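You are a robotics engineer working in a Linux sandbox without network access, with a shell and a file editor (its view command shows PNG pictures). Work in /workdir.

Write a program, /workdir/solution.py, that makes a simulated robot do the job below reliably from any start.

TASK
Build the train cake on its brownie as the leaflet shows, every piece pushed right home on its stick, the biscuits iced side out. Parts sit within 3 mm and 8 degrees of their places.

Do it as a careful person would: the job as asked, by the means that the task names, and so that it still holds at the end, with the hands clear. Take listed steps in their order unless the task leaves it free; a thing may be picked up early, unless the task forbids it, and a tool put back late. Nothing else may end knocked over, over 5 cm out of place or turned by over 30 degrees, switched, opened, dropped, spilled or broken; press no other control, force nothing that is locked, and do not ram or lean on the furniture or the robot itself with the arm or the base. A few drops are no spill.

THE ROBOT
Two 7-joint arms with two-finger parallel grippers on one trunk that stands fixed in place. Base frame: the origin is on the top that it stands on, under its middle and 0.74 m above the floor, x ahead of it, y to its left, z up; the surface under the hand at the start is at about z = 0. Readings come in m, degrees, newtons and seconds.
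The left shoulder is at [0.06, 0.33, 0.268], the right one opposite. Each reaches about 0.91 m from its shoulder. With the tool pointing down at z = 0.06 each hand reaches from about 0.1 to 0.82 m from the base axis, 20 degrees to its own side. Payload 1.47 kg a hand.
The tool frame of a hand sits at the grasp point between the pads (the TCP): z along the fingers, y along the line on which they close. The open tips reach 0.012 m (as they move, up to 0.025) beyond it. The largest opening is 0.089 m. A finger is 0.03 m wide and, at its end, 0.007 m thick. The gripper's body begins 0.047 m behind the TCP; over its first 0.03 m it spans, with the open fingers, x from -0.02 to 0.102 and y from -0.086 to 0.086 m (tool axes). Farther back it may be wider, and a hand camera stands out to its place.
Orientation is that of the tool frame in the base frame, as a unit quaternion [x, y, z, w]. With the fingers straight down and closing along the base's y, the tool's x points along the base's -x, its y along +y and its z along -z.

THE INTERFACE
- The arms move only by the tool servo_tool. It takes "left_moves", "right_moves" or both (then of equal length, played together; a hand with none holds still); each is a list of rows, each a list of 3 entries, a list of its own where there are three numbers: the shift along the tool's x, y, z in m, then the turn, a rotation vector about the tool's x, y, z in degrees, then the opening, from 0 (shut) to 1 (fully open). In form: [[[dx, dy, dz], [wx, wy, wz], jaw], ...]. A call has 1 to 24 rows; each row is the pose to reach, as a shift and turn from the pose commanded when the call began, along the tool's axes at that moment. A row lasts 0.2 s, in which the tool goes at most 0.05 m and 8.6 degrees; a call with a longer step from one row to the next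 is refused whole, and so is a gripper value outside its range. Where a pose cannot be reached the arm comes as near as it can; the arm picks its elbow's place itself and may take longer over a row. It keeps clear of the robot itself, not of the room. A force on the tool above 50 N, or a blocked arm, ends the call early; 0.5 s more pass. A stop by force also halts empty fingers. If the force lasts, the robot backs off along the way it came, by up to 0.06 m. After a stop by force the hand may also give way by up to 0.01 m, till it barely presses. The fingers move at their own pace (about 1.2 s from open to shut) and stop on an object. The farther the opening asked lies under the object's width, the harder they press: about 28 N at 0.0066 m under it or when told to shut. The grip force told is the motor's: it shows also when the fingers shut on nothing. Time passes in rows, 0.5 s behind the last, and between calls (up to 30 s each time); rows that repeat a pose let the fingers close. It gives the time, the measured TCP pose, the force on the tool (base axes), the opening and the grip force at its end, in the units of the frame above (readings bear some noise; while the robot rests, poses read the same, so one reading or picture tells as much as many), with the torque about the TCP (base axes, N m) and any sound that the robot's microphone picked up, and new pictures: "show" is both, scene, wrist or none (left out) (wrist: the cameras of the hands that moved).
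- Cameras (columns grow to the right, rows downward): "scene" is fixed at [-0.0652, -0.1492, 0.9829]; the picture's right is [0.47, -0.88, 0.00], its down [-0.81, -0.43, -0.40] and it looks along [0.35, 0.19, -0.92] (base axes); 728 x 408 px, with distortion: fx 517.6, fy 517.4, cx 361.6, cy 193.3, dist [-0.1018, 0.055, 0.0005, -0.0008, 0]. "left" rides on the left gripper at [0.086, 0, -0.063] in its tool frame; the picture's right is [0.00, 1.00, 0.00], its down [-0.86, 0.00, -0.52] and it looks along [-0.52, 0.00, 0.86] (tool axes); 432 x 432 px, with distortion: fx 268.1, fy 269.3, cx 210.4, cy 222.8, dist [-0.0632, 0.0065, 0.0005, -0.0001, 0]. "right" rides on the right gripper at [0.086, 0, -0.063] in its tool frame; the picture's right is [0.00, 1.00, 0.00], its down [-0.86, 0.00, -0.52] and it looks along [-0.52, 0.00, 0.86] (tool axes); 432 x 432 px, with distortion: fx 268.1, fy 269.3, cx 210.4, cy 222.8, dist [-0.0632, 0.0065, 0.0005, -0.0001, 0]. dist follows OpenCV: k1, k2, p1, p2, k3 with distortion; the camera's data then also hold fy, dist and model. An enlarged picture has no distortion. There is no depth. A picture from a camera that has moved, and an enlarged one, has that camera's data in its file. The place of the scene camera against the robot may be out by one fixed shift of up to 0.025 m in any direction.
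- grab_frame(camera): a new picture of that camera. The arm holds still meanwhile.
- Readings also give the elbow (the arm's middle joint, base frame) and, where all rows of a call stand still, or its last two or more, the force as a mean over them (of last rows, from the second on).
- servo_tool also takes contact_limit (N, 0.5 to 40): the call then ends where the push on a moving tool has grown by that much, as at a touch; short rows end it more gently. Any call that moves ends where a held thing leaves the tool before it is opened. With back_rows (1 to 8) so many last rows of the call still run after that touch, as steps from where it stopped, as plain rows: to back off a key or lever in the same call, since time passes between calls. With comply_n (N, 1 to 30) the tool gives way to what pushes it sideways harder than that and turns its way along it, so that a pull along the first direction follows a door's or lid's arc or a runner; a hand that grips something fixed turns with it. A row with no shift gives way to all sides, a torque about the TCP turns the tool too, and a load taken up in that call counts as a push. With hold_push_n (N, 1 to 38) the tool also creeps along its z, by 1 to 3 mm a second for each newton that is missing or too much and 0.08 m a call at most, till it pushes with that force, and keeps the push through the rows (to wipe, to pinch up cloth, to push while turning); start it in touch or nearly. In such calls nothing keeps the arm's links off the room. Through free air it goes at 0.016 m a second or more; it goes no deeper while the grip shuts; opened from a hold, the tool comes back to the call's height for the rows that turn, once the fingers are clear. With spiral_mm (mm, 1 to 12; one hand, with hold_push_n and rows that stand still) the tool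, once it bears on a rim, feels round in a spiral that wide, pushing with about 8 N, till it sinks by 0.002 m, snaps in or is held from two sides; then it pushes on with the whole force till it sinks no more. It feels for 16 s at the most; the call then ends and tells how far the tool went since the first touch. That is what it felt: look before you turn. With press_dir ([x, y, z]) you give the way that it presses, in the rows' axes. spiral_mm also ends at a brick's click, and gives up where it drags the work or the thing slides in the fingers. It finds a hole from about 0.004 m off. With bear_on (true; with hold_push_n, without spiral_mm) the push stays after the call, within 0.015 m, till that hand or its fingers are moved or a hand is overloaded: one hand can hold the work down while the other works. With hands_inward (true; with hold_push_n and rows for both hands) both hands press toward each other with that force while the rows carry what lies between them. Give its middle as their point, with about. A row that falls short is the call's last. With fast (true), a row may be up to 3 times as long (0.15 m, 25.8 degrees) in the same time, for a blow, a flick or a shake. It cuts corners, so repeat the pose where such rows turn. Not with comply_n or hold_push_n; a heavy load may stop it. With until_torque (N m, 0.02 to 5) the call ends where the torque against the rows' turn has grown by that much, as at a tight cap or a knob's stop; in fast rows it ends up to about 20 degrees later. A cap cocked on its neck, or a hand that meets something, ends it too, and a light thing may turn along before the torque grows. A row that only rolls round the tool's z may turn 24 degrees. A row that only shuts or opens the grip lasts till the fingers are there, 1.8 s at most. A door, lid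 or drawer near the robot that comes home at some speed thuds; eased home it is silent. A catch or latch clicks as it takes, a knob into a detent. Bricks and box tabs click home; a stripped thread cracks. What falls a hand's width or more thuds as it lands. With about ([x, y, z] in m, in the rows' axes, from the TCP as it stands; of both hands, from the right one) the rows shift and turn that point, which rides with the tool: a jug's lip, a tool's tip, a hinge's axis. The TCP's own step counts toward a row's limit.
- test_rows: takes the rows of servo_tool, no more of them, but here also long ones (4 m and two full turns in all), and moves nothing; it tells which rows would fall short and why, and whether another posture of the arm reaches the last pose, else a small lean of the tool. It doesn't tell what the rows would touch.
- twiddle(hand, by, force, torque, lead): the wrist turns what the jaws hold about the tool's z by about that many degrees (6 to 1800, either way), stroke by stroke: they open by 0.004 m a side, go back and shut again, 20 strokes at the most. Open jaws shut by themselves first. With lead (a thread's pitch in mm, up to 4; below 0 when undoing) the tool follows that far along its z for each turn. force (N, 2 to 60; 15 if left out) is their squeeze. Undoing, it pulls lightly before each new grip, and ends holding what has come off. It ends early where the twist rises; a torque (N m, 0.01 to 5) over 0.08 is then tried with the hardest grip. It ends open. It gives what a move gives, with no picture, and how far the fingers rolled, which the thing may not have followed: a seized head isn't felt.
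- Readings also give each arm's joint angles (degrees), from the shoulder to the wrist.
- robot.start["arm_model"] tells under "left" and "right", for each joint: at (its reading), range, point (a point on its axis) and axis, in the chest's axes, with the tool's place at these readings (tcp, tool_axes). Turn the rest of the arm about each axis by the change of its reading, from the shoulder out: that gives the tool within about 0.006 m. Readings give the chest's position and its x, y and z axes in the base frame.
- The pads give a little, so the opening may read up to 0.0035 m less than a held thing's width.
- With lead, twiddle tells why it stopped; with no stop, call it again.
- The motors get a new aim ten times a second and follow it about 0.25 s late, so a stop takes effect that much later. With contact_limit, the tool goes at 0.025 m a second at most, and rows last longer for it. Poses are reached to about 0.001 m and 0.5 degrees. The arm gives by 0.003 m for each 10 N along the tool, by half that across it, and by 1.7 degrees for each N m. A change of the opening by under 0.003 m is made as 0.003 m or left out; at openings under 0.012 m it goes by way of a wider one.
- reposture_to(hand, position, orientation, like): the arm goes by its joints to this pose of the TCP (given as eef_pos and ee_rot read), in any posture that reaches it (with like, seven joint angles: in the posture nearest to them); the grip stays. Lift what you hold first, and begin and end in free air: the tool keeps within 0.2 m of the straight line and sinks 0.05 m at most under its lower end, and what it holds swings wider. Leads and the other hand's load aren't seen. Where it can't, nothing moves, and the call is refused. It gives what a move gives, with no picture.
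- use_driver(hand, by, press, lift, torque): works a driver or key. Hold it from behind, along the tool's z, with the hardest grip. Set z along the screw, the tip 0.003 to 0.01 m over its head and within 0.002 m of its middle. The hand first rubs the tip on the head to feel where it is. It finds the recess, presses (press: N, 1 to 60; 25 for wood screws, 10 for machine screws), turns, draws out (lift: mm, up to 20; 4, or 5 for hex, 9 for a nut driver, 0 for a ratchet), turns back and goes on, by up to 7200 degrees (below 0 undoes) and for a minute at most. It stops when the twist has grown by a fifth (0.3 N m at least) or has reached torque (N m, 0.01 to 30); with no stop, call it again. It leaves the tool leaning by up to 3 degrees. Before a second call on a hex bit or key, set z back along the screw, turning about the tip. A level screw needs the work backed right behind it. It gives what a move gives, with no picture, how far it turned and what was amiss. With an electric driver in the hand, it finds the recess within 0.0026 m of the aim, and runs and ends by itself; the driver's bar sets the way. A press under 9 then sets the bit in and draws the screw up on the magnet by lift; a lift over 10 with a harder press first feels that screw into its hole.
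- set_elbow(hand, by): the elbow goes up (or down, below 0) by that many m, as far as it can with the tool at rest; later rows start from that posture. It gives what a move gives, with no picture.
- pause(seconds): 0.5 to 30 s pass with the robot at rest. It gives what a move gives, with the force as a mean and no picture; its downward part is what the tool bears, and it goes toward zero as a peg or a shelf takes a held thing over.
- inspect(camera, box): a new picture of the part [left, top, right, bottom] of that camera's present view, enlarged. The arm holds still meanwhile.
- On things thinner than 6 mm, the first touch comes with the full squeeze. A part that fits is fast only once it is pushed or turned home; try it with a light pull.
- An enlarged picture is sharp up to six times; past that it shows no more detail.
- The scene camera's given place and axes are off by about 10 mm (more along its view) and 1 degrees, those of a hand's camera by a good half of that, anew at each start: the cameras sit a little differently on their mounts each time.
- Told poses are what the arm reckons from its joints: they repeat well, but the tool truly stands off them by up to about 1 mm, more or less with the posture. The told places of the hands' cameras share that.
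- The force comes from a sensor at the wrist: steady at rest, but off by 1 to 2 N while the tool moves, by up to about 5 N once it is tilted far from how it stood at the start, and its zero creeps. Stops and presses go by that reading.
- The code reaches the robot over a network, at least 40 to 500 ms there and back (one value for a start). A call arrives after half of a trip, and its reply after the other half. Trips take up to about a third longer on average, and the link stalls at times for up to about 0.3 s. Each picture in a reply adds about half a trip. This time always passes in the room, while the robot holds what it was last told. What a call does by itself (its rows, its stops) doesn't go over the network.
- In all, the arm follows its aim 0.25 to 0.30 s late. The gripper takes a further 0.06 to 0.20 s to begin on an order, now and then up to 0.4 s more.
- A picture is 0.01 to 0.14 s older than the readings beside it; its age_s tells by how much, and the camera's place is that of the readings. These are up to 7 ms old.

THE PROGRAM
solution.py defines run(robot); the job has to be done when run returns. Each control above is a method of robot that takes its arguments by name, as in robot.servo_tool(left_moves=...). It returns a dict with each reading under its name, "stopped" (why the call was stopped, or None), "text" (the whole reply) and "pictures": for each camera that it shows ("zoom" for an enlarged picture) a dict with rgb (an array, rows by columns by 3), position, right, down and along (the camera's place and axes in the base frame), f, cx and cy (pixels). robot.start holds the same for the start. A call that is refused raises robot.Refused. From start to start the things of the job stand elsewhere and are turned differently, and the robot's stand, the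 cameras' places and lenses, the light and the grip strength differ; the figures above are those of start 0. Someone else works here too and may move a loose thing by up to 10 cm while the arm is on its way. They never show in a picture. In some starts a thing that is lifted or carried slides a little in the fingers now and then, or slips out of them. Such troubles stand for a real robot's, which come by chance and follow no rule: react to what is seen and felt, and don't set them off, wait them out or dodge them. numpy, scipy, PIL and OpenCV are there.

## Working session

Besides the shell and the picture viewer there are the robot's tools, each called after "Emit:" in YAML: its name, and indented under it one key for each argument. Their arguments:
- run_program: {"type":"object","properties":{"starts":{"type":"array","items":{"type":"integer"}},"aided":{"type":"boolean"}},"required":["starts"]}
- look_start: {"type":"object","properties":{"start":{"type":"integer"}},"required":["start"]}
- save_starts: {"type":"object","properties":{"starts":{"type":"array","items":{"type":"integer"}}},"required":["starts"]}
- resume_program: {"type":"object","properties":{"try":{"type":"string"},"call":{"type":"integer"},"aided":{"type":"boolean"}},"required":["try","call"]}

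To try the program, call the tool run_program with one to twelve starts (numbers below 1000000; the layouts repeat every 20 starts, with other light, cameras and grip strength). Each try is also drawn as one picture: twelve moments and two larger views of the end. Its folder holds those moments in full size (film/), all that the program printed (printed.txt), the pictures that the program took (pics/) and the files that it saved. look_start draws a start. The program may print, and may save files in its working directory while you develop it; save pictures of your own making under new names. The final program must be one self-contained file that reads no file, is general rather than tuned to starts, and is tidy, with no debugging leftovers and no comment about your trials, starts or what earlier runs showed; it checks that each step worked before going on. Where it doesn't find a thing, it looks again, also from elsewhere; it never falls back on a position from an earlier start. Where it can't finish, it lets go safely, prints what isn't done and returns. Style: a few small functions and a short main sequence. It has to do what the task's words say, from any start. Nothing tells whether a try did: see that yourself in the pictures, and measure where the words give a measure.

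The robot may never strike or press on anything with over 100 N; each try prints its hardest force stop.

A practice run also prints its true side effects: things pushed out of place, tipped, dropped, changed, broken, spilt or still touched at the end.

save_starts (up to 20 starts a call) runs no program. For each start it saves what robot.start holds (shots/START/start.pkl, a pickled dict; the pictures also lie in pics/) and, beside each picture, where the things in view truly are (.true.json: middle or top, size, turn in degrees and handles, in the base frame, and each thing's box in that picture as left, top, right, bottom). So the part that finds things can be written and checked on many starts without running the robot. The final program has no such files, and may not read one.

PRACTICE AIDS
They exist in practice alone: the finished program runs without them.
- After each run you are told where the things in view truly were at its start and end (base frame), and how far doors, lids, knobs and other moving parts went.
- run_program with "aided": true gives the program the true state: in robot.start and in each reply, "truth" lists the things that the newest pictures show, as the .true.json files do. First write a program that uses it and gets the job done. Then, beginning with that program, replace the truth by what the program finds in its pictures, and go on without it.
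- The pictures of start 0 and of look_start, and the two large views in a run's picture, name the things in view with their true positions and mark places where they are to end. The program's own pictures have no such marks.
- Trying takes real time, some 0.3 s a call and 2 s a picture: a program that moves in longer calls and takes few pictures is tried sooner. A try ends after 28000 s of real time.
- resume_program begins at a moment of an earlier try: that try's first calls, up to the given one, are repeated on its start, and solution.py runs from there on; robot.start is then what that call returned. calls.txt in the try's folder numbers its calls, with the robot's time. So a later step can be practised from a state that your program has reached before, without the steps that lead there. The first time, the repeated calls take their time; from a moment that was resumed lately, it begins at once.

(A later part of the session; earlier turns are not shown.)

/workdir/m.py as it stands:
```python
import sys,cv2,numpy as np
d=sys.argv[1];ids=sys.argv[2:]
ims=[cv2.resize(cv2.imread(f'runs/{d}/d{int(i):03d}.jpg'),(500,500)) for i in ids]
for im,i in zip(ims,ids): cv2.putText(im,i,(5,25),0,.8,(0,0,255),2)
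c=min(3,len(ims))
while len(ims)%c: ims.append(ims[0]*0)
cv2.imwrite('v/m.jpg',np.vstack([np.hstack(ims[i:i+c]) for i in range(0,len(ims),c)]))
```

```bash
cd /workdir; ls runs/ | tail -30; f=runs/048_start67/log.txt; grep -n "=====" $f; awk '/===== cab/{p=1} p' $f | grep -v "^ *[0-9]* *out " | cut -c1-230 | head -150
```

```text
038_start60
038_start61
038_start62
038_start63
038_start64
038_start66
038_start67
038_start74
038_start77
039_start60
040_start48
041_start46
042_start67
043_start60
044_start51
045_start60
046_start60
047_start54
048_start58
048_start60
048_start67
048_start70
048_start71
048_start72
048_start73
048_start75
048_start76
048_start78
048_start79
048_start80
32: 643 ===== front right wheel 195.30 246.40
72: 728 ===== rear right wheel 332.60 260.70
114: 831 ===== front left wheel 422.90 260.70
161: 926 ===== rear left wheel 431.10 518.60
206:1034 ===== right buffer 431.10 604.00
242:1135 ===== left buffer 686.10 612.40
282:1233 ===== boiler 693.90 770.30
323:1325 ===== boiler door 847.90 778.90
363:1422 ===== cab 858.40 936.10
1422 ===== cab 858.40 936.10
1433       flips 0.85 0.45 0.75
1433   recheck cab 0.85 @[312.0 -186.9 41.2] d<[0.8 -0.2 -1.0] [0.2 -0.1 -0.9]>
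1433   confirm brownie 0.67 @[321.5 62.3 68.8] d<[2.1 -1.4 0.1] [0.1 0.2 -0.2]>
1433   confirm cab 0.55 @[311.0 -186.1 40.3] d<[-1.5 1.8 -0.9] [1.6 0.8 1.2]>
1433   confirm roof 0.59 @[312.1 -71.9 20.1] d<[1.3 1.8 1.4] [3.8 4.9 -1.8]>
1433   confirm gumdrop 0.42 @[421.6 -227.2 40.7] d<[-0.6 -1.8 -0.5] [0.4 0.4 0.0]>
1435 plan right 1.65 grasp 0.70 strain [0.2 0.5] crowd [0.0 0.2] checks 26 <[312.1 -186.7 85.8] az -60 lean 0 to 72> <[379.1 62.4 134.6] az 88 lean 0 to 79>
1441   confirm cab 0.94 @[311.9 -187.5 41.1] d<[-0.3 -0.3 -0.1] [0.5 0.1 0.5]>
1444   confirm cab 0.94 @[312.2 -187.6 41.5] d<[0.0 -0.3 0.4] [0.6 0.2 0.6]>
     (d068)
1459   grip 46.70 47.6/0.6 47.3/1.2 47.3/1.1 47.3/1.6
1464   in hand 0.85 7 @[-0.7 0.2 45.4] d<[-0.2 0.2 1.8] [0.1 0.3 0.6]> 1.50
     (d069)
1465 plan right 0.65 grasp 0 strain [0.5] crowd [0.1] checks 2 <[378.7 63.1 135.4] az 89 lean 0 to 138>
1478   confirm brownie 0.67 @[320.0 64.2 68.5] d<[1.0 1.0 -0.2] [0.5 -0.0 0.2]>
1481   in hand 0.88 12 @[-0.7 0.0 52.7] d<[-0.1 -0.2 7.2] [0.1 -0.0 -0.2]> 0.90
     (d070)
1484   base 0.68 @[320.0 64.5 68.8] d<[1.0 1.0 0.1] [0.2 -0.0 0.1]> [67.8 66.7]
     (d071)
1484 plan right 0.52 grasp 0 strain [0.5] crowd [0.0] checks 2 <[379.6 63.8 142.8] az 89 lean 0 to 179>
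1489   in hand 0.91 1 @[-0.7 -0.3 54.6] d<[-0.1 -0.3 1.9] [-0.0 -0.3 0.0]> 1.30
     (d072)
1491   base 0.69 @[319.7 64.6 68.9] d<[-0.3 0.1 0.1] [0.0 -0.0 -0.1]> [69.0 69.0]
     (d073)
1496   in hand 0.33 12 @[1.4 -0.4 53.2] d<[1.5 -0.0 -1.4] [-0.1 -0.9 -0.6]> 0.00
     (d074)
1500 TROUBLE the cab is not to be seen in the fingers
1510   base 0.73 @[319.6 64.1 68.9] d<[-0.0 -0.6 0.1] [-0.1 -0.1 -0.0]> [72.9 73.0]
     (d075)
1511   seated cab 0.27 5 <[0.2 0.1 7.9] [-1.1 2.3 -0.7]>
     (d076)
1532   base 0.77 @[320.5 64.4 68.6] d<[0.6 0.5 -0.3] [0.1 0.3 -0.4]> [77.1]
     (d077)
1532   seated cab 0.14 5 <[0.0 -0.0 8.7] [1.0 -0.0 1.7]>
     (d078)
1550   recheck cab 0.10 @[385.3 60.7 85.4] d<[5.9 -5.0 -4.2] [-5.6 2.2 84.6]>
1568       flips 0.37 0.31 0.09
1568   search cab 0.37 @[353.7 238.2 36.3]
1584       flips 0.37 0.33 0.13
1584       flips 0.40 0.32 0.02
1584   recheck cab 0.40 @[352.2 239.0 35.7] d<[-1.9 -9.7 -0.6] [-8.0 1.5 -177.8]>
1680   search cab 0 None
1702       flips 0.30 0.28 0.03
1703       flips 0.36 0.36 0.00
1703   recheck cab 0.36 @[352.7 240.7 33.9] d<[-0.6 -7.7 -2.6] [-5.5 2.5 -179.0]>
1720   search cab 0 None
1738       flips 0.31 0.27 0.03
1739       flips 0.40 0.36 0.04
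1739   recheck cab 0.33 @[353.6 244.8 29.6] d<[1.7 0.8 -7.2] [-1.6 14.0 -178.8]>
1756   search cab 0 None
1756 TROUBLE the cab is not to be seen
1771       flips 0.39 0.35 0.12
1772       flips 0.42 0.32 0.02
1772   recheck cab 0.42 @[352.4 239.1 35.7] d<[-1.9 -9.5 -0.7] [-8.2 1.6 -177.6]>
1791       flips 0.34 0.32 0.04
1791   search cab 0.28 @[353.5 244.5 29.4]
1804       flips 0.36 0.32 0.15
1804       flips 0.40 0.32 0.02
1804   recheck cab 0.40 @[352.2 239.0 35.7] d<[-1.8 -9.8 -0.6] [-7.5 1.5 -178.1]>
1895   search cab 0 None
1917       flips 0.33 0.28 0.05
1917       flips 0.36 0.36 0.03
1917   recheck cab 0.33 @[352.4 239.2 37.0] d<[-0.6 2.5 1.0] [2.6 -1.1 -0.8]>
1935   search cab 0 None
1954       flips 0.31 0.27 0.03
1955       flips 0.36 0.35 0.03
1955   recheck cab 0.31 @[352.4 239.4 37.0] d<[-0.0 2.8 1.0] [2.8 -2.1 -0.5]>
1972   search cab 0.19 @[378.1 137.1 32.0]
1972 TROUBLE the cab is not to be seen
1987       flips 0.38 0.33 0.14
1987       flips 0.40 0.39 0.20
1987   recheck cab 0.40 @[349.1 236.3 42.7] d<[-4.6 -20.9 8.7] [-22.4 11.2 90.9]>
2007       flips 0.33 0.33 0.03
2008   search cab 0.28 @[353.5 244.6 29.5]
2020       flips 0.38 0.32 0.15
2020       flips 0.40 0.39 0.19
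2020   recheck cab 0.40 @[348.8 236.7 43.0] d<[-5.0 -20.4 9.0] [-22.3 11.3 91.1]>
2107   search cab 0 None
2126       flips 0.31 0.29 0.04
2127       flips 0.36 0.36 0.03
2127   recheck cab 0.31 @[352.3 239.4 37.2] d<[-0.2 2.9 1.2] [3.0 -1.9 -0.1]>
2144   search cab 0 None
2161       flips 0.33 0.28 0.03
2162       flips 0.36 0.35 0.04
2162   recheck cab 0.33 @[352.4 239.3 36.9] d<[-0.1 2.6 0.9] [2.6 -1.8 -0.8]>
2181   search cab 0.18 @[378.5 136.2 31.6]
2181 TROUBLE the cab is not to be seen
2195       flips 0.37 0.32 0.13
2196       flips 0.41 0.40 0.02
2196   recheck cab 0.41 @[352.2 238.8 35.9] d<[-1.8 -9.9 -0.4] [-7.6 1.4 -178.1]>
2215       flips 0.34 0.33 0.03
2215   search cab 0.29 @[353.4 244.4 29.5]
2227       flips 0.37 0.32 0.14
2227       flips 0.41 0.39 0.18
2227   recheck cab 0.41 @[355.0 235.7 42.7] d<[0.9 -21.4 8.8] [-21.9 11.6 91.0]>
2315   search cab 0 None
2338       flips 0.31 0.28 0.04
2339       flips 0.41 0.36 0.06
2339   recheck cab 0.34 @[353.6 244.6 29.4] d<[1.7 0.6 -7.3] [-1.4 13.9 -178.7]>
2357   search cab 0 None
2375       flips 0.32 0.27 0.05
2376       flips 0.40 0.36 0.04
2376   recheck cab 0.34 @[353.7 244.9 29.7] d<[1.9 0.9 -7.1] [-1.4 14.0 -178.8]>
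2394   search cab 0 None
2394 TROUBLE the cab is not to be seen
2408       flips 0.36 0.33 0.14
2409       flips 0.41 0.40 0.04
2409   recheck cab 0.41 @[352.3 238.4 36.1] d<[-1.6 -10.3 -0.2] [-7.1 1.4 -178.5]>
2431       flips 0.33 0.32 0.03
2431   search cab 0.27 @[353.6 244.8 29.3]
2444       flips 0.38 0.32 0.14
2445       flips 0.39 0.39 0.04
2445   recheck cab 0.39 @[352.2 238.6 35.9] d<[-1.8 -10.1 -0.5] [-7.3 1.4 -178.3]>
2533   search cab 0 None
2550       flips 0.32 0.27 0.04
2551       flips 0.40 0.37 0.04
2551   recheck cab 0.34 @[353.7 244.6 29.8] d<[1.8 0.5 -6.9] [-1.5 13.8 -178.8]>
2566   search cab 0 None
2582       flips 0.32 0.28 0.04
2583       flips 0.39 0.36 0.05
2583   recheck cab 0.33 @[353.6 244.4 29.7] d<[1.7 0.2 -7.0] [-1.5 13.6 -178.6]>
2599   search cab 0 None
2599 TROUBLE the cab is not to be seen
2613       flips 0.39 0.34 0.16
2613       flips 0.42 0.41 0.04
2614   recheck cab 0.42 @[352.2 238.2 36.9] d<[-1.7 -10.4 0.5] [-7.2 1.8 -178.7]>
2635       flips 0.34 0.32 0.03
2635   search cab 0.29 @[353.7 244.8 29.8]
2647       flips 0.37 0.33 0.14
2647       flips 0.40 0.39 0.17
2647   recheck cab 0.40 @[355.1 235.6 42.7] d<[1.2 -21.5 8.7] [-22.0 11.4 91.2]>
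2740   search cab 0 None
2761       flips 0.33 0.29 0.04
2762       flips 0.40 0.36 0.05
2762   recheck cab 0.34 @[353.6 244.5 29.6] d<[1.7 0.4 -7.1] [-1.6 13.7 -178.7]>
2781   search cab 0 None
2799       flips 0.33 0.28 0.05
2800       flips 0.39 0.37 0.05
2800   recheck cab 0.33 @[353.7 244.5 29.6] d<[1.8 0.5 -7.1] [-1.5 13.8 -178.7]>
2817   search cab 0 None
2817 TROUBLE the cab is not to be seen
```

```bash
cd /workdir; f=runs/048_start70/log.txt; awk '/===== cab/{p=1} p' $f | grep -v "^ *[0-9]* *out " | cut -c1-230 | head -50; echo; for s in 58 60 67 70 71 72 73 75 76 78 79 80; do echo "== $s"; awk '/===== cab/{p=1} /===== roof/{p=0} p' runs/048_start$s/log.txt | grep -E "grip|in hand" | cut -c1-150 | head -8; done
```

```text
1158 ===== cab 615.00 675.20
1167       flips 0.87 0.48 0.78
1167   recheck cab 0.87 @[345.6 -245.5 41.3] d<[0.3 0.2 -0.6] [0.3 -0.5 -0.2]>
1167   confirm brownie 0.77 @[323.6 -91.1 69.3] d<[2.2 -1.7 0.8] [-0.1 0.2 -0.3]>
1167   confirm cab 0.69 @[345.5 -245.1 41.3] d<[-0.0 0.5 -0.0] [0.2 -0.2 -0.0]>
1167   confirm roof 0.93 @[379.9 -325.4 20.9] d<[-0.2 -0.8 1.6] [-0.5 0.3 -0.3]>
1167   confirm gumdrop 0.57 @[310.7 -341.6 28.0] d<[-0.1 -0.6 -0.3] [0.2 0.2 0.0]>
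1168 plan right 1.24 grasp 0.70 strain [0.1 0.2] crowd [0.0 0.3] checks 16 <[345.5 -245.5 85.9] az 41 lean 0 to -169> <[380.7 -91.4 134.8] az 88 lean 0 to -157>
1171   confirm cab 0.96 @[345.7 -244.9 42.1] d<[0.0 0.5 0.8] [-0.2 0.2 -0.1]>
1173   confirm cab 0.91 @[345.9 -245.1 41.9] d<[0.1 0.3 0.6] [-0.0 0.3 0.1]>
     (d065)
1187   grip 46.70 48.4/4.2 41.9/13.0 47.2/2.0 47.2/1.4 47.2/1.6 47.2/1.4
1191   in hand 0.94 1 @[0.5 -0.1 47.5] d<[0.3 -0.1 2.8] [0.0 -0.1 0.2]> 1.40
     (d066)
1192 plan right 0.24 grasp 0 strain [0.2] crowd [0.0] checks 2 <[380.7 -92.0 137.7] az 89 lean 1 to -142>
1198   confirm brownie 0.78 @[323.4 -90.0 68.5] d<[2.0 0.1 0.0] [0.5 0.2 -0.0]>
1200   in hand 0.91 2 @[-0.1 0.1 54.6] d<[-0.5 0.3 7.0] [-0.1 0.1 0.2]> 1.10
     (d067)
1201   base 0.78 @[323.4 -89.7 68.7] d<[2.0 0.1 0.2] [0.3 0.2 -0.0]> [78.3]
     (d068)
1201 plan right 0.22 grasp 0 strain [0.2] crowd [0.0] checks 2 <[383.1 -92.0 144.7] az 89 lean 1 to -103>
1207   in hand 0.29 12 @[8.0 0.2 51.7] d<[7.4 -0.0 -2.9] [0.2 -1.3 0.0]> 0.00
     (d069)
1210 TROUBLE the cab is not to be seen in the fingers
1216   base 0.75 @[323.4 -89.7 68.8] d<[-0.1 -0.4 0.2] [-0.3 0.0 -0.2]> [75.2]
     (d070)
1217   seated cab 0.30 5 <[0.2 0.0 12.8] [-0.9 2.9 -0.2]>
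     (d071)
1229   base 0.80 @[323.2 -89.8 68.6] d<[-0.2 -0.3 -0.2] [-0.2 0.1 -0.0]> [80.1]
     (d072)
1229   seated cab 0.17 5 <[0.1 0.0 13.8] [0.2 0.9 -1.7]>
     (d073)
1242   recheck cab 0.14 @[382.8 -96.5 87.2] d<[5.9 -6.8 -2.2] [-11.3 -5.5 90.2]>
1258   search cab 0.24 @[287.2 88.4 39.6]
1268   recheck cab 0.14 @[382.7 -97.3 86.9] d<[6.1 -7.9 -2.4] [-12.1 -5.5 90.8]>
1341   search cab 0.23 @[288.0 99.1 31.4]
1354   recheck cab 0.15 @[383.6 -94.4 85.9] d<[5.1 -0.8 -3.6] [-3.6 -8.8 87.8]>
1367   search cab 0.23 @[289.3 88.2 40.6]
1380   recheck cab 0.14 @[383.8 -95.9 87.5] d<[4.8 -5.4 -2.1] [-7.1 -4.1 85.7]>
1394   search cab 0.23 @[287.6 87.7 40.4]
1394 TROUBLE the cab is not to be seen
1408   recheck cab 0.15 @[382.6 -97.0 87.1] d<[5.9 -7.4 -2.1] [-11.9 -5.6 90.7]>
1423   search cab 0.30 @[287.7 90.2 37.7]
1433   recheck cab 0.10 @[379.5 -92.4 85.7] d<[-2.2 -0.1 -4.2] [-1.1 -2.6 87.0]>
1519   search cab 0.23 @[287.0 99.1 31.9]
1536   recheck cab 0.13 @[383.8 -95.8 88.2] d<[4.9 -6.0 -1.5] [-8.1 -3.3 86.0]>
1551   search cab 0.24 @[287.5 90.4 38.4]
1568   recheck cab 0.13 @[384.0 -94.7 86.1] d<[5.5 -2.6 -3.5] [-5.5 -6.9 85.4]>
1586   search cab 0.27 @[288.1 88.8 38.9]
1586 TROUBLE the cab is not to be seen

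== 58
1242   grip 46.70 47.6/1.7 47.6/2.4 47.6/2.0 47.6/1.4
1246   in hand 0.90 1 @[-0.0 -0.1 45.1] d<[0.1 0.0 0.3] [-0.1 0.0 -0.3]> 1.80
1263   in hand 0.89 1 @[-0.6 -0.3 45.3] d<[-0.6 -0.5 0.2] [0.4 -0.1 0.1]> 1.40
1268   in hand 0.90 1 @[-0.4 -0.5 45.3] d<[0.2 -0.2 -0.1] [0.0 0.1 0.0]> 1.40
== 60
1405   grip 46.70 47.3/2.0 47.3/1.8 47.6/1.7 47.3/1.3
1410   in hand 0.94 1 @[-0.3 -0.2 44.0] d<[0.1 -0.1 0.9] [-0.1 0.1 -0.2]> 0.80
1420   in hand 0.88 10 @[-0.6 -0.2 43.9] d<[-0.2 0.1 -0.1] [-0.2 0.1 -0.0]> 1.00
1427   in hand 0.88 12 @[-0.0 0.1 43.9] d<[0.6 0.2 -0.0] [0.2 0.0 0.0]> 1.00
== 67
1459   grip 46.70 47.6/0.6 47.3/1.2 47.3/1.1 47.3/1.6
1464   in hand 0.85 7 @[-0.7 0.2 45.4] d<[-0.2 0.2 1.8] [0.1 0.3 0.6]> 1.50
1481   in hand 0.88 12 @[-0.7 0.0 52.7] d<[-0.1 -0.2 7.2] [0.1 -0.0 -0.2]> 0.90
1489   in hand 0.91 1 @[-0.7 -0.3 54.6] d<[-0.1 -0.3 1.9] [-0.0 -0.3 0.0]> 1.30
1496   in hand 0.33 12 @[1.4 -0.4 53.2] d<[1.5 -0.0 -1.4] [-0.1 -0.9 -0.6]> 0.00
== 70
1187   grip 46.70 48.4/4.2 41.9/13.0 47.2/2.0 47.2/1.4 47.2/1.6 47.2/1.4
1191   in hand 0.94 1 @[0.5 -0.1 47.5] d<[0.3 -0.1 2.8] [0.0 -0.1 0.2]> 1.40
1200   in hand 0.91 2 @[-0.1 0.1 54.6] d<[-0.5 0.3 7.0] [-0.1 0.1 0.2]> 1.10
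1207   in hand 0.29 12 @[8.0 0.2 51.7] d<[7.4 -0.0 -2.9] [0.2 -1.3 0.0]> 0.00
== 71
== 72
1284   grip 46.70 47.6/2.1 47.6/2.7 47.6/2.0 47.6/2.7
1288   in hand 0.95 1 @[0.4 0.5 43.3] d<[-0.0 0.5 0.8] [-0.1 -0.1 -0.2]> 1.50
1298   in hand 0.97 1 @[0.3 0.2 43.0] d<[-0.1 -0.2 -0.2] [-0.1 -0.1 -0.1]> 1.50
1304   in hand 0.94 1 @[0.6 0.1 42.7] d<[0.4 -0.2 -0.3] [0.1 0.3 0.1]> 2.00
== 73
1381   grip 46.70 47.3/2.0 47.3/1.0 47.3/1.6 47.3/2.2
1385   in hand 0.94 1 @[0.6 -0.4 44.6] d<[0.4 -0.4 -0.1] [0.0 -0.1 -0.1]> 1.50
1394   in hand 0.91 1 @[0.6 -0.1 44.8] d<[0.0 0.3 0.2] [0.0 0.2 0.3]> 1.00
1399   in hand 0.93 1 @[0.4 -0.7 44.5] d<[-0.2 -0.5 -0.3] [-0.2 -0.1 -0.2]> 1.50
== 75
1296   grip 46.70 47.7/1.9 47.7/1.5 47.1/1.3 47.1/1.2 47.1/1.6 47.1/1.7
1301   in hand 0.86 10 @[0.1 -0.2 43.6] d<[0.2 -0.2 0.5] [-0.0 0.1 0.3]> 1.70
1312   in hand 0.88 8 @[0.5 0.1 43.3] d<[0.5 0.3 -0.3] [0.1 0.2 0.2]> 1.20
1318   in hand 0.84 12 @[0.4 -0.1 43.1] d<[-0.1 -0.1 -0.3] [-0.0 -0.0 -0.1]> 1.30
== 76
== 78
1243   grip 46.70 47.9/2.4 47.5/1.7 47.5/2.1 47.5/1.2
1247   in hand 0.93 1 @[0.5 0.1 44.4] d<[0.2 0.0 -0.3] [0.1 -0.2 -0.1]> 0.60
1263   in hand 0.89 1 @[-0.0 0.0 44.6] d<[-0.5 0.0 0.3] [-0.0 -0.0 0.1]> 1.30
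1268   in hand 0.91 1 @[-0.1 0.1 44.5] d<[0.0 0.1 -0.1] [0.0 0.1 0.0]> 1.60
== 79
1305   grip 46.70 47.6/1.6 47.6/2.1 47.6/3.0 47.6/2.2
1310   in hand 0.88 12 @[0.6 0.2 42.4] d<[0.3 0.2 0.2] [0.0 -0.2 0.2]> 1.40
1320   in hand 0.92 1 @[0.5 0.4 42.5] d<[-0.0 0.2 0.1] [-0.1 0.1 0.1]> 2.30
1325   in hand 0.90 1 @[0.2 0.5 42.3] d<[-0.3 0.2 -0.2] [-0.1 -0.1 -0.0]> 1.70
== 80
1385   grip 46.70 47.3/2.1 47.3/1.8 47.3/2.0 47.3/1.8
1392   in hand 0.88 1 @[-0.6 0.1 42.6] d<[-0.3 0.1 0.4] [-0.0 -0.3 0.3]> 2.00
1402   in hand 0.92 1 @[-0.7 -0.1 42.5] d<[-0.1 -0.2 -0.0] [0.0 0.0 0.0]> 1.60
1409   in hand 0.87 12 @[-0.8 -0.1 42.5] d<[-0.1 -0.0 -0.1] [0.1 -0.0 0.1]> 1.60
```

```bash
cd /workdir; f=runs/048_start76/log.txt; awk '/===== boiler/{p=1} p' $f | grep -v "^ *[0-9]* *out " | grep -v flips | cut -c1-230 | head -70; cat runs/048_start76/printed.txt | tail -20
```

```text
1097 ===== boiler 483.20 594.90
1115   recheck boiler 0.86 @[366.9 144.0 32.6] d<[-0.1 -0.2 0.2] [0.1 -0.0 0.1]>
1115     evidence 0.59 1.00 0.96
1115   confirm brownie 0.76 @[271.6 -16.2 68.9] d<[-0.2 0.3 1.5] [0.1 -0.1 -0.0]>
1115   confirm boiler 0.90 @[366.8 143.9 32.3] d<[-0.2 -0.1 -0.2] [-0.0 0.0 -0.0]>
1115   confirm funnel 0.83 @[289.0 239.1 18.4] d<[-0.7 -0.1 -0.4] [0.2 0.2 0.5]>
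1116 plan left 0.96 grasp 0.00 strain [0.2 0.8] crowd [0.0 0.0] checks 5 <[368.1 151.8 39.0] az -99 lean 0 to 16> <[247.1 -18.0 85.5] az -176 lean 0 to 87>
1120   confirm boiler 0.96 @[366.8 144.3 32.4] d<[-0.1 0.2 -0.1] [0.0 -0.1 -0.1]>
1122   confirm boiler 0.91 @[367.0 144.6 32.6] d<[0.1 0.6 0.0] [0.0 -0.1 -0.1]>
     (d055)
1131   grip 48.20 48.9/2.3 48.9/1.8 48.9/2.4 48.9/1.5
1135   holes 0.49
1135   in hand 0.82 12 @[8.6 -0.1 13.5] d<[0.1 -0.1 6.2] [2.0 -0.3 -0.0]> 1.90
     (d056)
1136     evidence 0.96 1.00 0.87
1136 plan left 0.81 grasp 0 strain [0.8] crowd [0.0] checks 2 <[247.9 -18.3 92.5] az -176 lean 2 to -82>
1141 TROUBLE stopped in row 7 (left hand): the held thing left the tool; the commanded pose is now the measured one
1163   recheck boiler 0.00 @[362.8 122.5 27.1] d<[-5.8 -13.2 -2.3] [-3.1 4.8 1.3]>
1180   search boiler 0.70 @[428.1 134.5 26.3]
1180     evidence 0 0.00 0.56
1191   recheck boiler 0.77 @[427.8 134.9 26.7] d<[-0.3 0.4 0.4] [0.2 0.9 0.2]>
1191     evidence 0.56 1.00 0.78
1191   confirm brownie 0.77 @[272.7 -15.5 69.3] d<[1.3 1.5 1.9] [0.5 -0.4 0.2]>
1191   confirm boiler 0.65 @[427.9 135.2 26.3] d<[0.0 0.3 -0.3] [0.2 0.2 0.2]>
1191   confirm funnel 0.81 @[289.1 240.2 18.2] d<[-0.6 0.7 -0.6] [-0.1 0.1 -0.8]>
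1196 no plan 2 801
1201 no plan 2 673
1203 no plan 2 283
1210 plan left 0.80 grasp 0.00 strain [0.8] crowd [0.0] checks 1 <[247.1 -18.0 85.5] az -176 lean 0 to 87>
1212 no plan 2 615
1212 no plan 2 385
1213 no plan 2 360
1223   recheck funnel 0.86 @[289.4 239.5 18.8] d<[-0.3 0.3 -0.2] [1.0 1.6 0.1]>
1223 plan left 0.34 grasp 0.06 strain [0.0 0.1] crowd [0.2 0.0] checks 6 <[270.2 250.7 38.8] az -30 lean 3 to 150> <[300.0 157.1 45.1] az -90 lean 3 to 90>
1227   confirm funnel 0.93 @[289.3 239.4 19.0] d<[-0.1 -0.1 0.2] [-0.1 -0.1 0.0]>
1230   confirm funnel 0.96 @[289.1 239.7 19.0] d<[-0.3 0.2 0.2] [-0.1 -0.1 -0.0]>
     (d057)
1238   grip 29.00 31.2/4.2 31.2/3.1 31.2/2.8 31.2/3.6
1241   in hand 0.88 3 @[20.3 -0.4 22.2] d<[-0.5 -0.4 0.7] [0.0 -0.6 -0.1]> 3.40
     (d058)
1242 plan left 0.10 grasp 0 strain [0.1] crowd [0.0] checks 2 <[299.7 156.7 45.7] az -90 lean 4 to 88>
1260   felt to -1.50
1272   recheck boiler 0.77 @[427.7 135.0 26.6] d<[-0.0 0.1 -0.0] [-0.0 0.8 -0.0]>
1272     evidence 0.78 1.00 0.77
1272   confirm brownie 0.76 @[271.7 -15.8 68.5] d<[-0.2 0.7 1.1] [0.1 -0.1 -0.1]>
1272   confirm boiler 0.64 @[427.7 135.2 26.4] d<[-0.1 0.2 -0.2] [0.1 0.1 0.2]>
1272   confirm funnel 0.90 @[300.2 134.6 17.4] d<[-0.2 -0.1 -0.5] [-1.2 0.0 -0.2]>
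1278 no plan 2 801
1287 no plan 2 673
1289 no plan 2 283
1297 plan left 0.80 grasp 0.00 strain [0.8] crowd [0.0] checks 1 <[247.1 -18.0 85.5] az -176 lean 0 to 87>
1299 no plan 2 615
1300 no plan 2 385
1301 no plan 2 360
1311   recheck funnel 0.86 @[300.6 133.8 18.7] d<[0.1 -0.9 0.7] [-0.2 0.0 -0.6]>
1312 plan left 0.40 grasp 0.00 strain [0.1 0.1] crowd [0.2 0.0] checks 8 <[300.8 161.0 38.5] az -90 lean 3 to 90> <[275.0 287.1 44.8] az -90 lean 3 to 90>
1315   confirm funnel 0.87 @[300.8 133.9 19.1] d<[0.2 0.1 0.5] [-0.4 -0.0 0.1]>
1317   confirm funnel 0.95 @[300.7 134.0 18.8] d<[0.2 0.2 0.1] [-0.3 -0.0 0.2]>
     (d059)
1325   grip 29.00 30.9/4.1 30.9/3.4 30.9/4.3 30.9/3.9
1329   in hand 0.88 12 @[26.0 0.2 21.4] d<[0.2 0.2 0.1] [-0.0 -0.1 0.0]> 4.20
     (d060)
1330 plan left 0.10 grasp 0 strain [0.1] crowd [0.0] checks 2 <[320.1 167.1 44.9] az -90 lean 3 to 88>
1346   felt to -1.50
1357   recheck boiler 0.77 @[427.8 134.9 26.7] d<[0.1 -0.0 0.1] [0.1 0.5 0.1]>
1357     evidence 0.77 1.00 0.77
1357   confirm brownie 0.74 @[271.6 -16.0 68.6] d<[-0.3 0.4 1.2] [0.0 -0.1 -0.0]>
1357   confirm boiler 0.65 @[427.9 135.2 26.4] d<[0.1 0.2 -0.2] [0.1 0.1 0.1]>
1357   confirm funnel 0.91 @[320.1 140.1 17.7] d<[-0.3 0.3 -0.4] [-1.5 0.0 -0.0]>
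1363 no plan 2 801
Stopped: the boiler could not be put on. Not done: boiler, boiler door, cab, roof, dome, funnel.
```

```bash
cd /workdir; f=runs/048_start75/log.txt; awk '/===== dome/{p=1} p' $f | grep -v "^ *[0-9]* *out " | grep -v flips | cut -c1-230 | head -90
```

```text
1440 ===== dome 804.80 875.40
1451   recheck gumdrop 0.66 @[271.8 -194.2 27.6] d<[1.7 0.6 0.6] [3.7 -6.2 -0.2]>
1451   confirm brownie 0.64 @[257.2 92.7 69.4] d<[0.5 -1.1 0.6] [0.2 0.1 -0.1]>
1451   confirm gumdrop 0.40 @[271.6 -195.5 27.8] d<[-0.3 -1.3 0.3] [0.4 -0.8 -0.0]>
1457 plan right 6.10 grasp 2.70 strain [0.8 1.3] crowd [0.0 1.3] checks 854 <[272.0 -194.4 58.1] az 113 lean 22 to 113> <[258.4 93.9 136.8] az 173 lean 22 to 173>
1464   confirm gumdrop 0.92 @[271.9 -194.8 27.2] d<[0.1 -0.6 -0.4] [-0.2 0.2 -0.0]>
1467   confirm gumdrop 0.03 @[272.6 -193.4 27.2] d<[0.8 0.8 -0.3] [-0.2 0.2 0.0]>
     (d084)
1467 TROUBLE the gumdrop has been moved
1481   recheck gumdrop 0.00 @[271.4 -193.6 27.5] d<[-0.4 0.6 -0.1] [-0.1 -0.0 0.0]>
1497   search gumdrop 0.56 @[375.6 -210.0 19.5]
1511   recheck gumdrop 0.73 @[364.3 -207.0 19.3] d<[-11.5 3.0 -0.3] [-2.1 1.3 96.5]>
1511   confirm brownie 0.71 @[257.5 92.4 70.3] d<[0.9 -0.7 1.4] [0.9 0.0 -0.2]>
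1511   confirm gumdrop 0.74 @[364.4 -207.7 19.0] d<[0.2 -0.7 -0.2] [0.5 0.4 -0.4]>
1513 no plan 2 529
1515 no plan 2 532
1516 no plan 2 388
1529 plan left 5.04 grasp 2.50 strain [1.1] crowd [1.4] checks 1006 <[254.1 93.3 136.7] az -172 lean 22 to -172>
1531 no plan 2 892
1532 no plan 2 127
1532 no plan 2 135
1532 no plan 2 0
1532 no plan 2 0
1532 no plan 2 0
1532 no plan 2 71
1532 no plan 2 20
1532 no plan 2 26
1545   recheck funnel 0.84 @[279.7 379.6 17.8] d<[-0.9 -0.2 -0.6] [0.1 0.3 -0.2]>
1547 plan left 4.05 grasp 0.06 strain [3.6 0.1] crowd [0.3 0.0] checks 68 <[301.0 372.9 37.7] az 162 lean 4 to -18> <[275.0 267.1 45.1] az -90 lean 3 to 90>
1555   confirm funnel 0.93 @[279.6 380.1 17.9] d<[-0.1 0.4 0.2] [0.2 0.5 -0.1]>
1558   confirm funnel 0.97 @[280.1 379.8 17.8] d<[0.4 0.2 0.0] [0.0 0.1 -0.1]>
     (d085)
1568   grip 29.00 31.2/3.5 31.2/3.4 31.2/3.7 31.2/3.3
1573   in hand 0.86 12 @[20.8 -0.3 22.6] d<[-0.5 -0.4 1.1] [0.2 -1.0 -0.6]> 3.50
     (d086)
1574 plan left 0.13 grasp 0 strain [0.1] crowd [0.0] checks 2 <[275.0 267.4 45.9] az -91 lean 4 to 89>
1608   felt to -3.00
1631   recheck gumdrop 0.69 @[364.0 -206.9 19.3] d<[-0.2 0.1 0.1] [-0.8 -0.6 -0.2]>
1631   confirm brownie 0.55 @[257.3 93.3 69.8] d<[0.8 0.3 1.0] [0.9 -0.1 -0.5]>
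1631   confirm gumdrop 0.76 @[364.2 -207.4 19.2] d<[0.2 -0.5 -0.1] [0.2 0.2 -0.3]>
1633 no plan 2 529
1635 no plan 2 532
1636 no plan 2 386
1650 plan left 5.04 grasp 2.50 strain [1.1] crowd [1.4] checks 1006 <[254.1 93.3 136.7] az -172 lean 22 to -172>
1652 no plan 2 843
1652 no plan 2 130
1652 no plan 2 135
1652 no plan 2 0
1652 no plan 2 0
1652 no plan 2 0
1652 no plan 2 71
1653 no plan 2 20
1653 no plan 2 26
1667   recheck funnel 0.85 @[275.7 245.7 17.9] d<[0.3 0.5 1.4] [-0.5 0.0 -0.5]>
1667 plan left 0.82 grasp 0.06 strain [0.1 0.3] crowd [0.3 0.0] checks 14 <[275.9 268.0 37.8] az -90 lean 4 to 90> <[275.0 367.1 45.1] az -90 lean 3 to 90>
1671   confirm funnel 0.95 @[275.5 245.3 17.6] d<[-0.2 -0.5 -0.2] [-0.7 -0.0 0.1]>
1674   confirm funnel 0.97 @[275.8 245.3 17.5] d<[0.1 -0.4 -0.2] [-0.5 -0.0 0.2]>
     (d087)
1685   grip 29.00 30.9/5.1 30.9/5.0 30.9/5.0 30.9/4.7
1690   in hand 0.84 12 @[20.7 -0.0 21.2] d<[-0.4 -0.0 0.0] [-0.0 -1.2 0.0]> 4.20
     (d088)
1691 plan left 0.16 grasp 0 strain [0.1] crowd [0.0] checks 2 <[274.9 292.2 44.5] az -90 lean 4 to 91>
1713   felt to -3.00
1735   recheck gumdrop 0.71 @[364.1 -206.9 19.3] d<[0.1 0.0 -0.0] [-0.3 -0.2 0.0]>
1735   confirm brownie 0.53 @[257.2 93.3 69.8] d<[0.8 0.5 1.0] [1.1 -0.1 -0.5]>
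1735   confirm gumdrop 0.65 @[364.2 -207.5 19.2] d<[0.2 -0.6 -0.1] [0.5 0.3 0.1]>
1738 no plan 2 684
1741 no plan 2 628
1743 no plan 2 388
1757 plan left 5.04 grasp 2.50 strain [1.1] crowd [1.4] checks 853 <[254.1 93.3 136.7] az -172 lean 22 to -172>
1759 no plan 2 846
1759 no plan 2 128
1759 no plan 2 135
1759 no plan 2 0
1759 no plan 2 0
1759 no plan 2 0
1759 no plan 2 69
1760 no plan 2 20
1760 no plan 2 26
1774   recheck funnel 0.84 @[275.0 270.1 17.8] d<[-0.2 0.0 1.0] [-0.6 0.0 -0.2]>
1775 plan left 0.87 grasp 0.06 strain [0.1 0.3] crowd [0.3 0.0] checks 14 <[275.2 292.4 37.8] az -90 lean 3 to 90> <[275.0 367.1 45.1] az -90 lean 3 to 90>
1781   confirm funnel 0.94 @[274.8 269.9 17.6] d<[-0.2 -0.3 -0.0] [-0.6 0.0 0.0]>
1784   confirm funnel 0.98 @[275.0 269.8 17.6] d<[-0.1 -0.3 -0.1] [-0.4 -0.0 0.0]>
     (d089)
1793   grip 29.00 30.9/3.4 30.9/3.7 30.9/3.4 30.9/3.5
1798   in hand 0.88 5 @[21.1 -0.1 21.4] d<[0.4 -0.0 -0.1] [0.0 -0.7 -0.1]> 3.60
     (d090)
1798 plan left 0.12 grasp 0 strain [0.1] crowd [0.0] checks 2 <[275.0 267.6 44.7] az -90 lean 4 to 91>
1819   felt to -3.00
1842   recheck gumdrop 0.71 @[364.0 -206.7 19.1] d<[-0.1 0.2 -0.3] [0.1 0.1 0.1]>
```

```bash
cd /workdir; f=runs/048_start71/log.txt; head -110 $f | grep -v "^ *[0-9]* *out " | grep -v flips | cut -c1-230
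```

```text
threads 1 1
  29 calibrated left 0.82 @[250.8 63.9 68.4] [6.2 0.9 -8.3]
  69 calibrated right 0.80 @[250.5 63.9 68.8] [3.3 6.1 -6.5]
  92 leaflet 0.49 @[476.6 -55.4 45.0]
  97 found boiler 0.72 @[282.3 254.6 32.4]
  97     evidence 0 1.00 0.80
 108 found cab 0.65 @[271.8 -78.4 41.9]
 143 found large wheel 0.60 @[191.4 -174.3 43.4]
 144     evidence 0 1.00 0.99
 149 board 0.46 @[272.4 -171.0 16.0]
 259 found large wheel 0.50 @[197.7 231.0 31.1]
 260     evidence 0 1.00 0.91
 266 board 0.17 @[276.0 232.0 16.0]
 307 found roof 0.71 @[337.9 -173.6 19.8]
 337 found funnel 0.68 @[410.9 269.1 14.0]
 375 found chocolate biscuit 0.62 @[270.4 -252.0 39.3]
 375     evidence 0 1.00 0.92
 415 found small wheel 0.57 @[188.0 -89.6 38.0]
 415     evidence 0 1.00 0.96
 637 found small wheel 0.40 @[194.1 315.6 13.4]
 637     evidence 0 1.00 0.92
 646 found gumdrop 0.65 @[267.1 -174.9 27.3]
 648 found ring sweet 0.58 @[195.7 395.4 35.9]
 655 found ring sweet 0.51 @[196.2 -254.8 35.9]
 655 ===== front right wheel 178.90 229.20
 683   recheck small wheel 0.74 @[188.7 -90.0 37.2] d<[0.7 -0.4 -0.8] [0.1 -1.4 0.6]>
 683     evidence 0.96 1.00 1.23
 683   confirm brownie 0.81 @[251.2 63.4 68.4] d<[0.8 -0.7 -0.4] [-0.1 -0.1 -0.1]>
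 683   confirm cab 0.76 @[272.6 -78.4 41.6] d<[1.2 0.2 -0.3] [0.4 -0.6 0.3]>
 683   confirm large wheel 0.74 @[192.0 -175.0 43.1] d<[0.6 -0.7 -0.3] [0.0 -0.9 0.3]>
 683   confirm roof 0.59 @[338.6 -173.7 19.2] d<[0.6 -0.4 -0.7] [-1.1 0.6 -0.9]>
 683   confirm chocolate biscuit 0.67 @[271.3 -253.1 39.9] d<[0.9 -1.0 0.5] [-0.0 0.8 2.8]>
 684   confirm small wheel 0.59 @[188.6 -90.3 37.1] d<[-0.1 -0.3 -0.0] [-0.0 0.5 0.6]>
 684   confirm gumdrop 0.47 @[267.2 -175.6 27.6] d<[0.2 -0.7 0.3] [0.3 -0.4 -0.0]>
 684   confirm ring sweet 0.46 @[195.9 -255.0 35.9] d<[-0.3 -0.2 -0.0] [-0.0 -0.2 -0.5]>
 690 plan left 1.67 grasp 0.81 strain [0.3 0.0] crowd [0.0 0.5] checks 39 <[179.5 -90.4 49.4] az 2 lean 0 to 2> <[204.6 117.0 48.8] az -91 lean 0 to 89>
 697   confirm small wheel 0.91 @[189.1 -90.7 37.3] d<[0.5 -0.6 0.2] [-0.0 0.1 -0.3]>
 699   confirm small wheel 0.89 @[189.2 -90.6 37.5] d<[0.5 -0.6 0.4] [0.0 -0.1 -0.3]>
     (d001)
 712   grip 37.90 42.4/18.1 42.4/18.5 42.4/18.5 42.4/18.4
 716   in hand 0.90 1 @[9.2 0.7 12.5] d<[0.0 0.7 0.5] [0.0 0.3 0.1]> 18.50
     (d002)
 717     evidence 1.23 1.00 1.34
 717 plan left 0.59 grasp 0 strain [0.0] crowd [0.6] checks 4 <[205.3 116.9 49.1] az -91 lean 0 to -33>
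 725   confirm brownie 0.84 @[249.9 63.4 68.7] d<[-0.3 -0.0 -0.1] [0.4 -0.2 -0.2]>
 729   in hand 0.84 6 @[9.2 0.7 12.7] d<[0.0 0.0 0.2] [-0.0 -0.2 -0.4]> 18.30
     (d003)
 730   base 0.89 @[249.4 63.3 68.1] d<[-0.9 -0.7 -0.7] [-0.0 -0.1 -0.2]> [89.3]
     (d004)
 735   in hand 0.85 6 @[9.2 0.7 12.4] d<[-0.0 -0.0 -0.3] [0.0 0.2 0.4]> 18.30
     (d005)
 736   base 0.98 @[249.1 63.4 68.0] d<[-0.3 0.3 -0.1] [0.1 0.0 0.1]> [98.2]
     (d006)
 750   felt to -1.50
 753   base 0.89 @[249.4 62.2 68.0] d<[0.2 -1.2 0.0] [0.0 0.1 0.3]> [88.5]
     (d007)
 754   seated front right wheel 0.96 1 <[-0.0 -0.1 0.2] [-0.2 -0.1 0.0]>
     (d008)
 754 ===== rear right wheel 327.80 278.20
 766   recheck large wheel 0.54 @[197.7 231.7 31.7] d<[-0.1 0.7 0.5] [0.1 0.3 -6.8]>
 766     evidence 0.91 0.99 1.13
 766   confirm brownie 0.76 @[249.8 62.8 69.1] d<[0.4 0.7 1.1] [0.1 0.0 0.1]>
 766   confirm boiler 0.78 @[282.2 254.4 32.1] d<[-0.1 -0.2 -0.2] [-0.3 0.1 -0.0]>
 766   confirm large wheel 0.34 @[196.7 231.8 31.6] d<[-1.0 0.1 -0.1] [0.1 1.5 1.2]>
 766   confirm funnel 0.67 @[410.7 268.6 13.9] d<[-0.2 -0.5 -0.2] [0.0 0.4 -0.2]>
 766   confirm small wheel 0.20 @[195.7 314.7 13.2] d<[1.6 -0.9 -0.2] [-0.1 0.0 -0.0]>
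     (d009)
 778   recheck small wheel 0.47 @[192.7 307.2 43.0] d<[-1.0 -8.3 29.3] az 153 lean 78 to -167>
 778     evidence 0.92 -0.00 0.98
 778   confirm ring sweet 0.41 @[195.7 393.8 34.7] d<[0.1 -1.6 -1.2] [-0.2 -0.0 -1.1]>
 785 plan left 6.73 grasp 0.81 strain [2.7 2.5] crowd [0.1 0.7] checks 672 <[187.4 230.0 40.8] az 174 lean 16 to -115> <[312.5 113.3 50.9] az 89 lean 30 to -1>
 790   confirm large wheel 0.50 @[198.5 235.1 31.7] d<[0.8 3.4 0.1] [-0.1 -0.4 1.9]>
 793   confirm large wheel 0.41 @[201.2 235.2 32.1] d<[3.5 3.5 0.5] [-0.4 -3.8 0.7]>
     (d010)
 804   grip 49.90 50.0/1.1 50.0/1.0 50.0/0.8 50.0/1.0
 809   in hand 0.39 6 @[-9.6 -0.3 6.7] d<[-0.1 -0.3 -4.5] [-0.1 -7.7 1.0]> 0.00
     (d011)
 816 TROUBLE the large wheel is not to be seen in the fingers
 846   recheck large wheel 0.56 @[197.0 234.3 31.5] d<[-4.3 -0.2 -11.5] [-8.1 0.8 171.6]>
 846     evidence 0 -0.99 0.80
 846   confirm brownie 0.77 @[249.8 62.9 69.1] d<[0.4 0.7 1.0] [-0.0 -0.1 0.1]>
 846   confirm boiler 0.78 @[282.4 256.2 32.0] d<[0.0 1.6 -0.3] [-0.5 0.1 -0.5]>
 846   confirm large wheel 0.41 @[196.0 234.5 31.4] d<[-1.0 0.2 -0.0] [-0.1 0.8 2.8]>
 846   confirm funnel 0.62 @[410.8 268.7 14.0] d<[-0.1 -0.5 -0.1] [-0.2 0.4 -1.1]>
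 846   confirm small wheel 0.39 @[194.2 310.2 44.2] d<[1.6 2.9 1.3] [0.1 -0.7 -3.5]>
 846   confirm ring sweet 0.44 @[196.6 394.9 35.7] d<[0.9 -0.5 -0.2] [-0.1 -0.2 -0.6]>
 854 plan left 6.84 grasp 1.51 strain [2.2 2.5] crowd [0.2 0.5] checks 657 <[185.8 228.7 43.0] az 172 lean 30 to -107> <[314.5 113.2 54.3] az 89 lean 30 to -1>
 861   confirm large wheel 0.47 @[198.4 238.6 31.7] d<[1.4 4.3 0.3] [-0.3 -1.3 2.4]>
```

```bash
cd /workdir; ls runs/048_start71 | head -60; ls runs/048_start71/pics | head -20; python m.py 048_start71 9 10 11 12; ls shots/11
```

```text
calls.txt
d001.jpg
d002.jpg
d003.jpg
d004.jpg
d005.jpg
d006.jpg
d007.jpg
d008.jpg
d009.jpg
d010.jpg
d011.jpg
d012.jpg
d013.jpg
d014.jpg
d015.jpg
d016.jpg
d017.jpg
d018.jpg
d019.jpg
dumps.pkl
film
film.png
log.txt
pics
printed.txt
solution.py
000_left.json
000_left.png
000_right.json
000_right.png
000_scene.json
000_scene.png
007_left.json
007_left.png
010_left.json
010_left.png
012_left.json
012_left.png
015_left.json
015_left.png
017_left.json
017_left.png
020_left.json
020_left.png
022_left.json
022_left.png
pics
start.pkl
```

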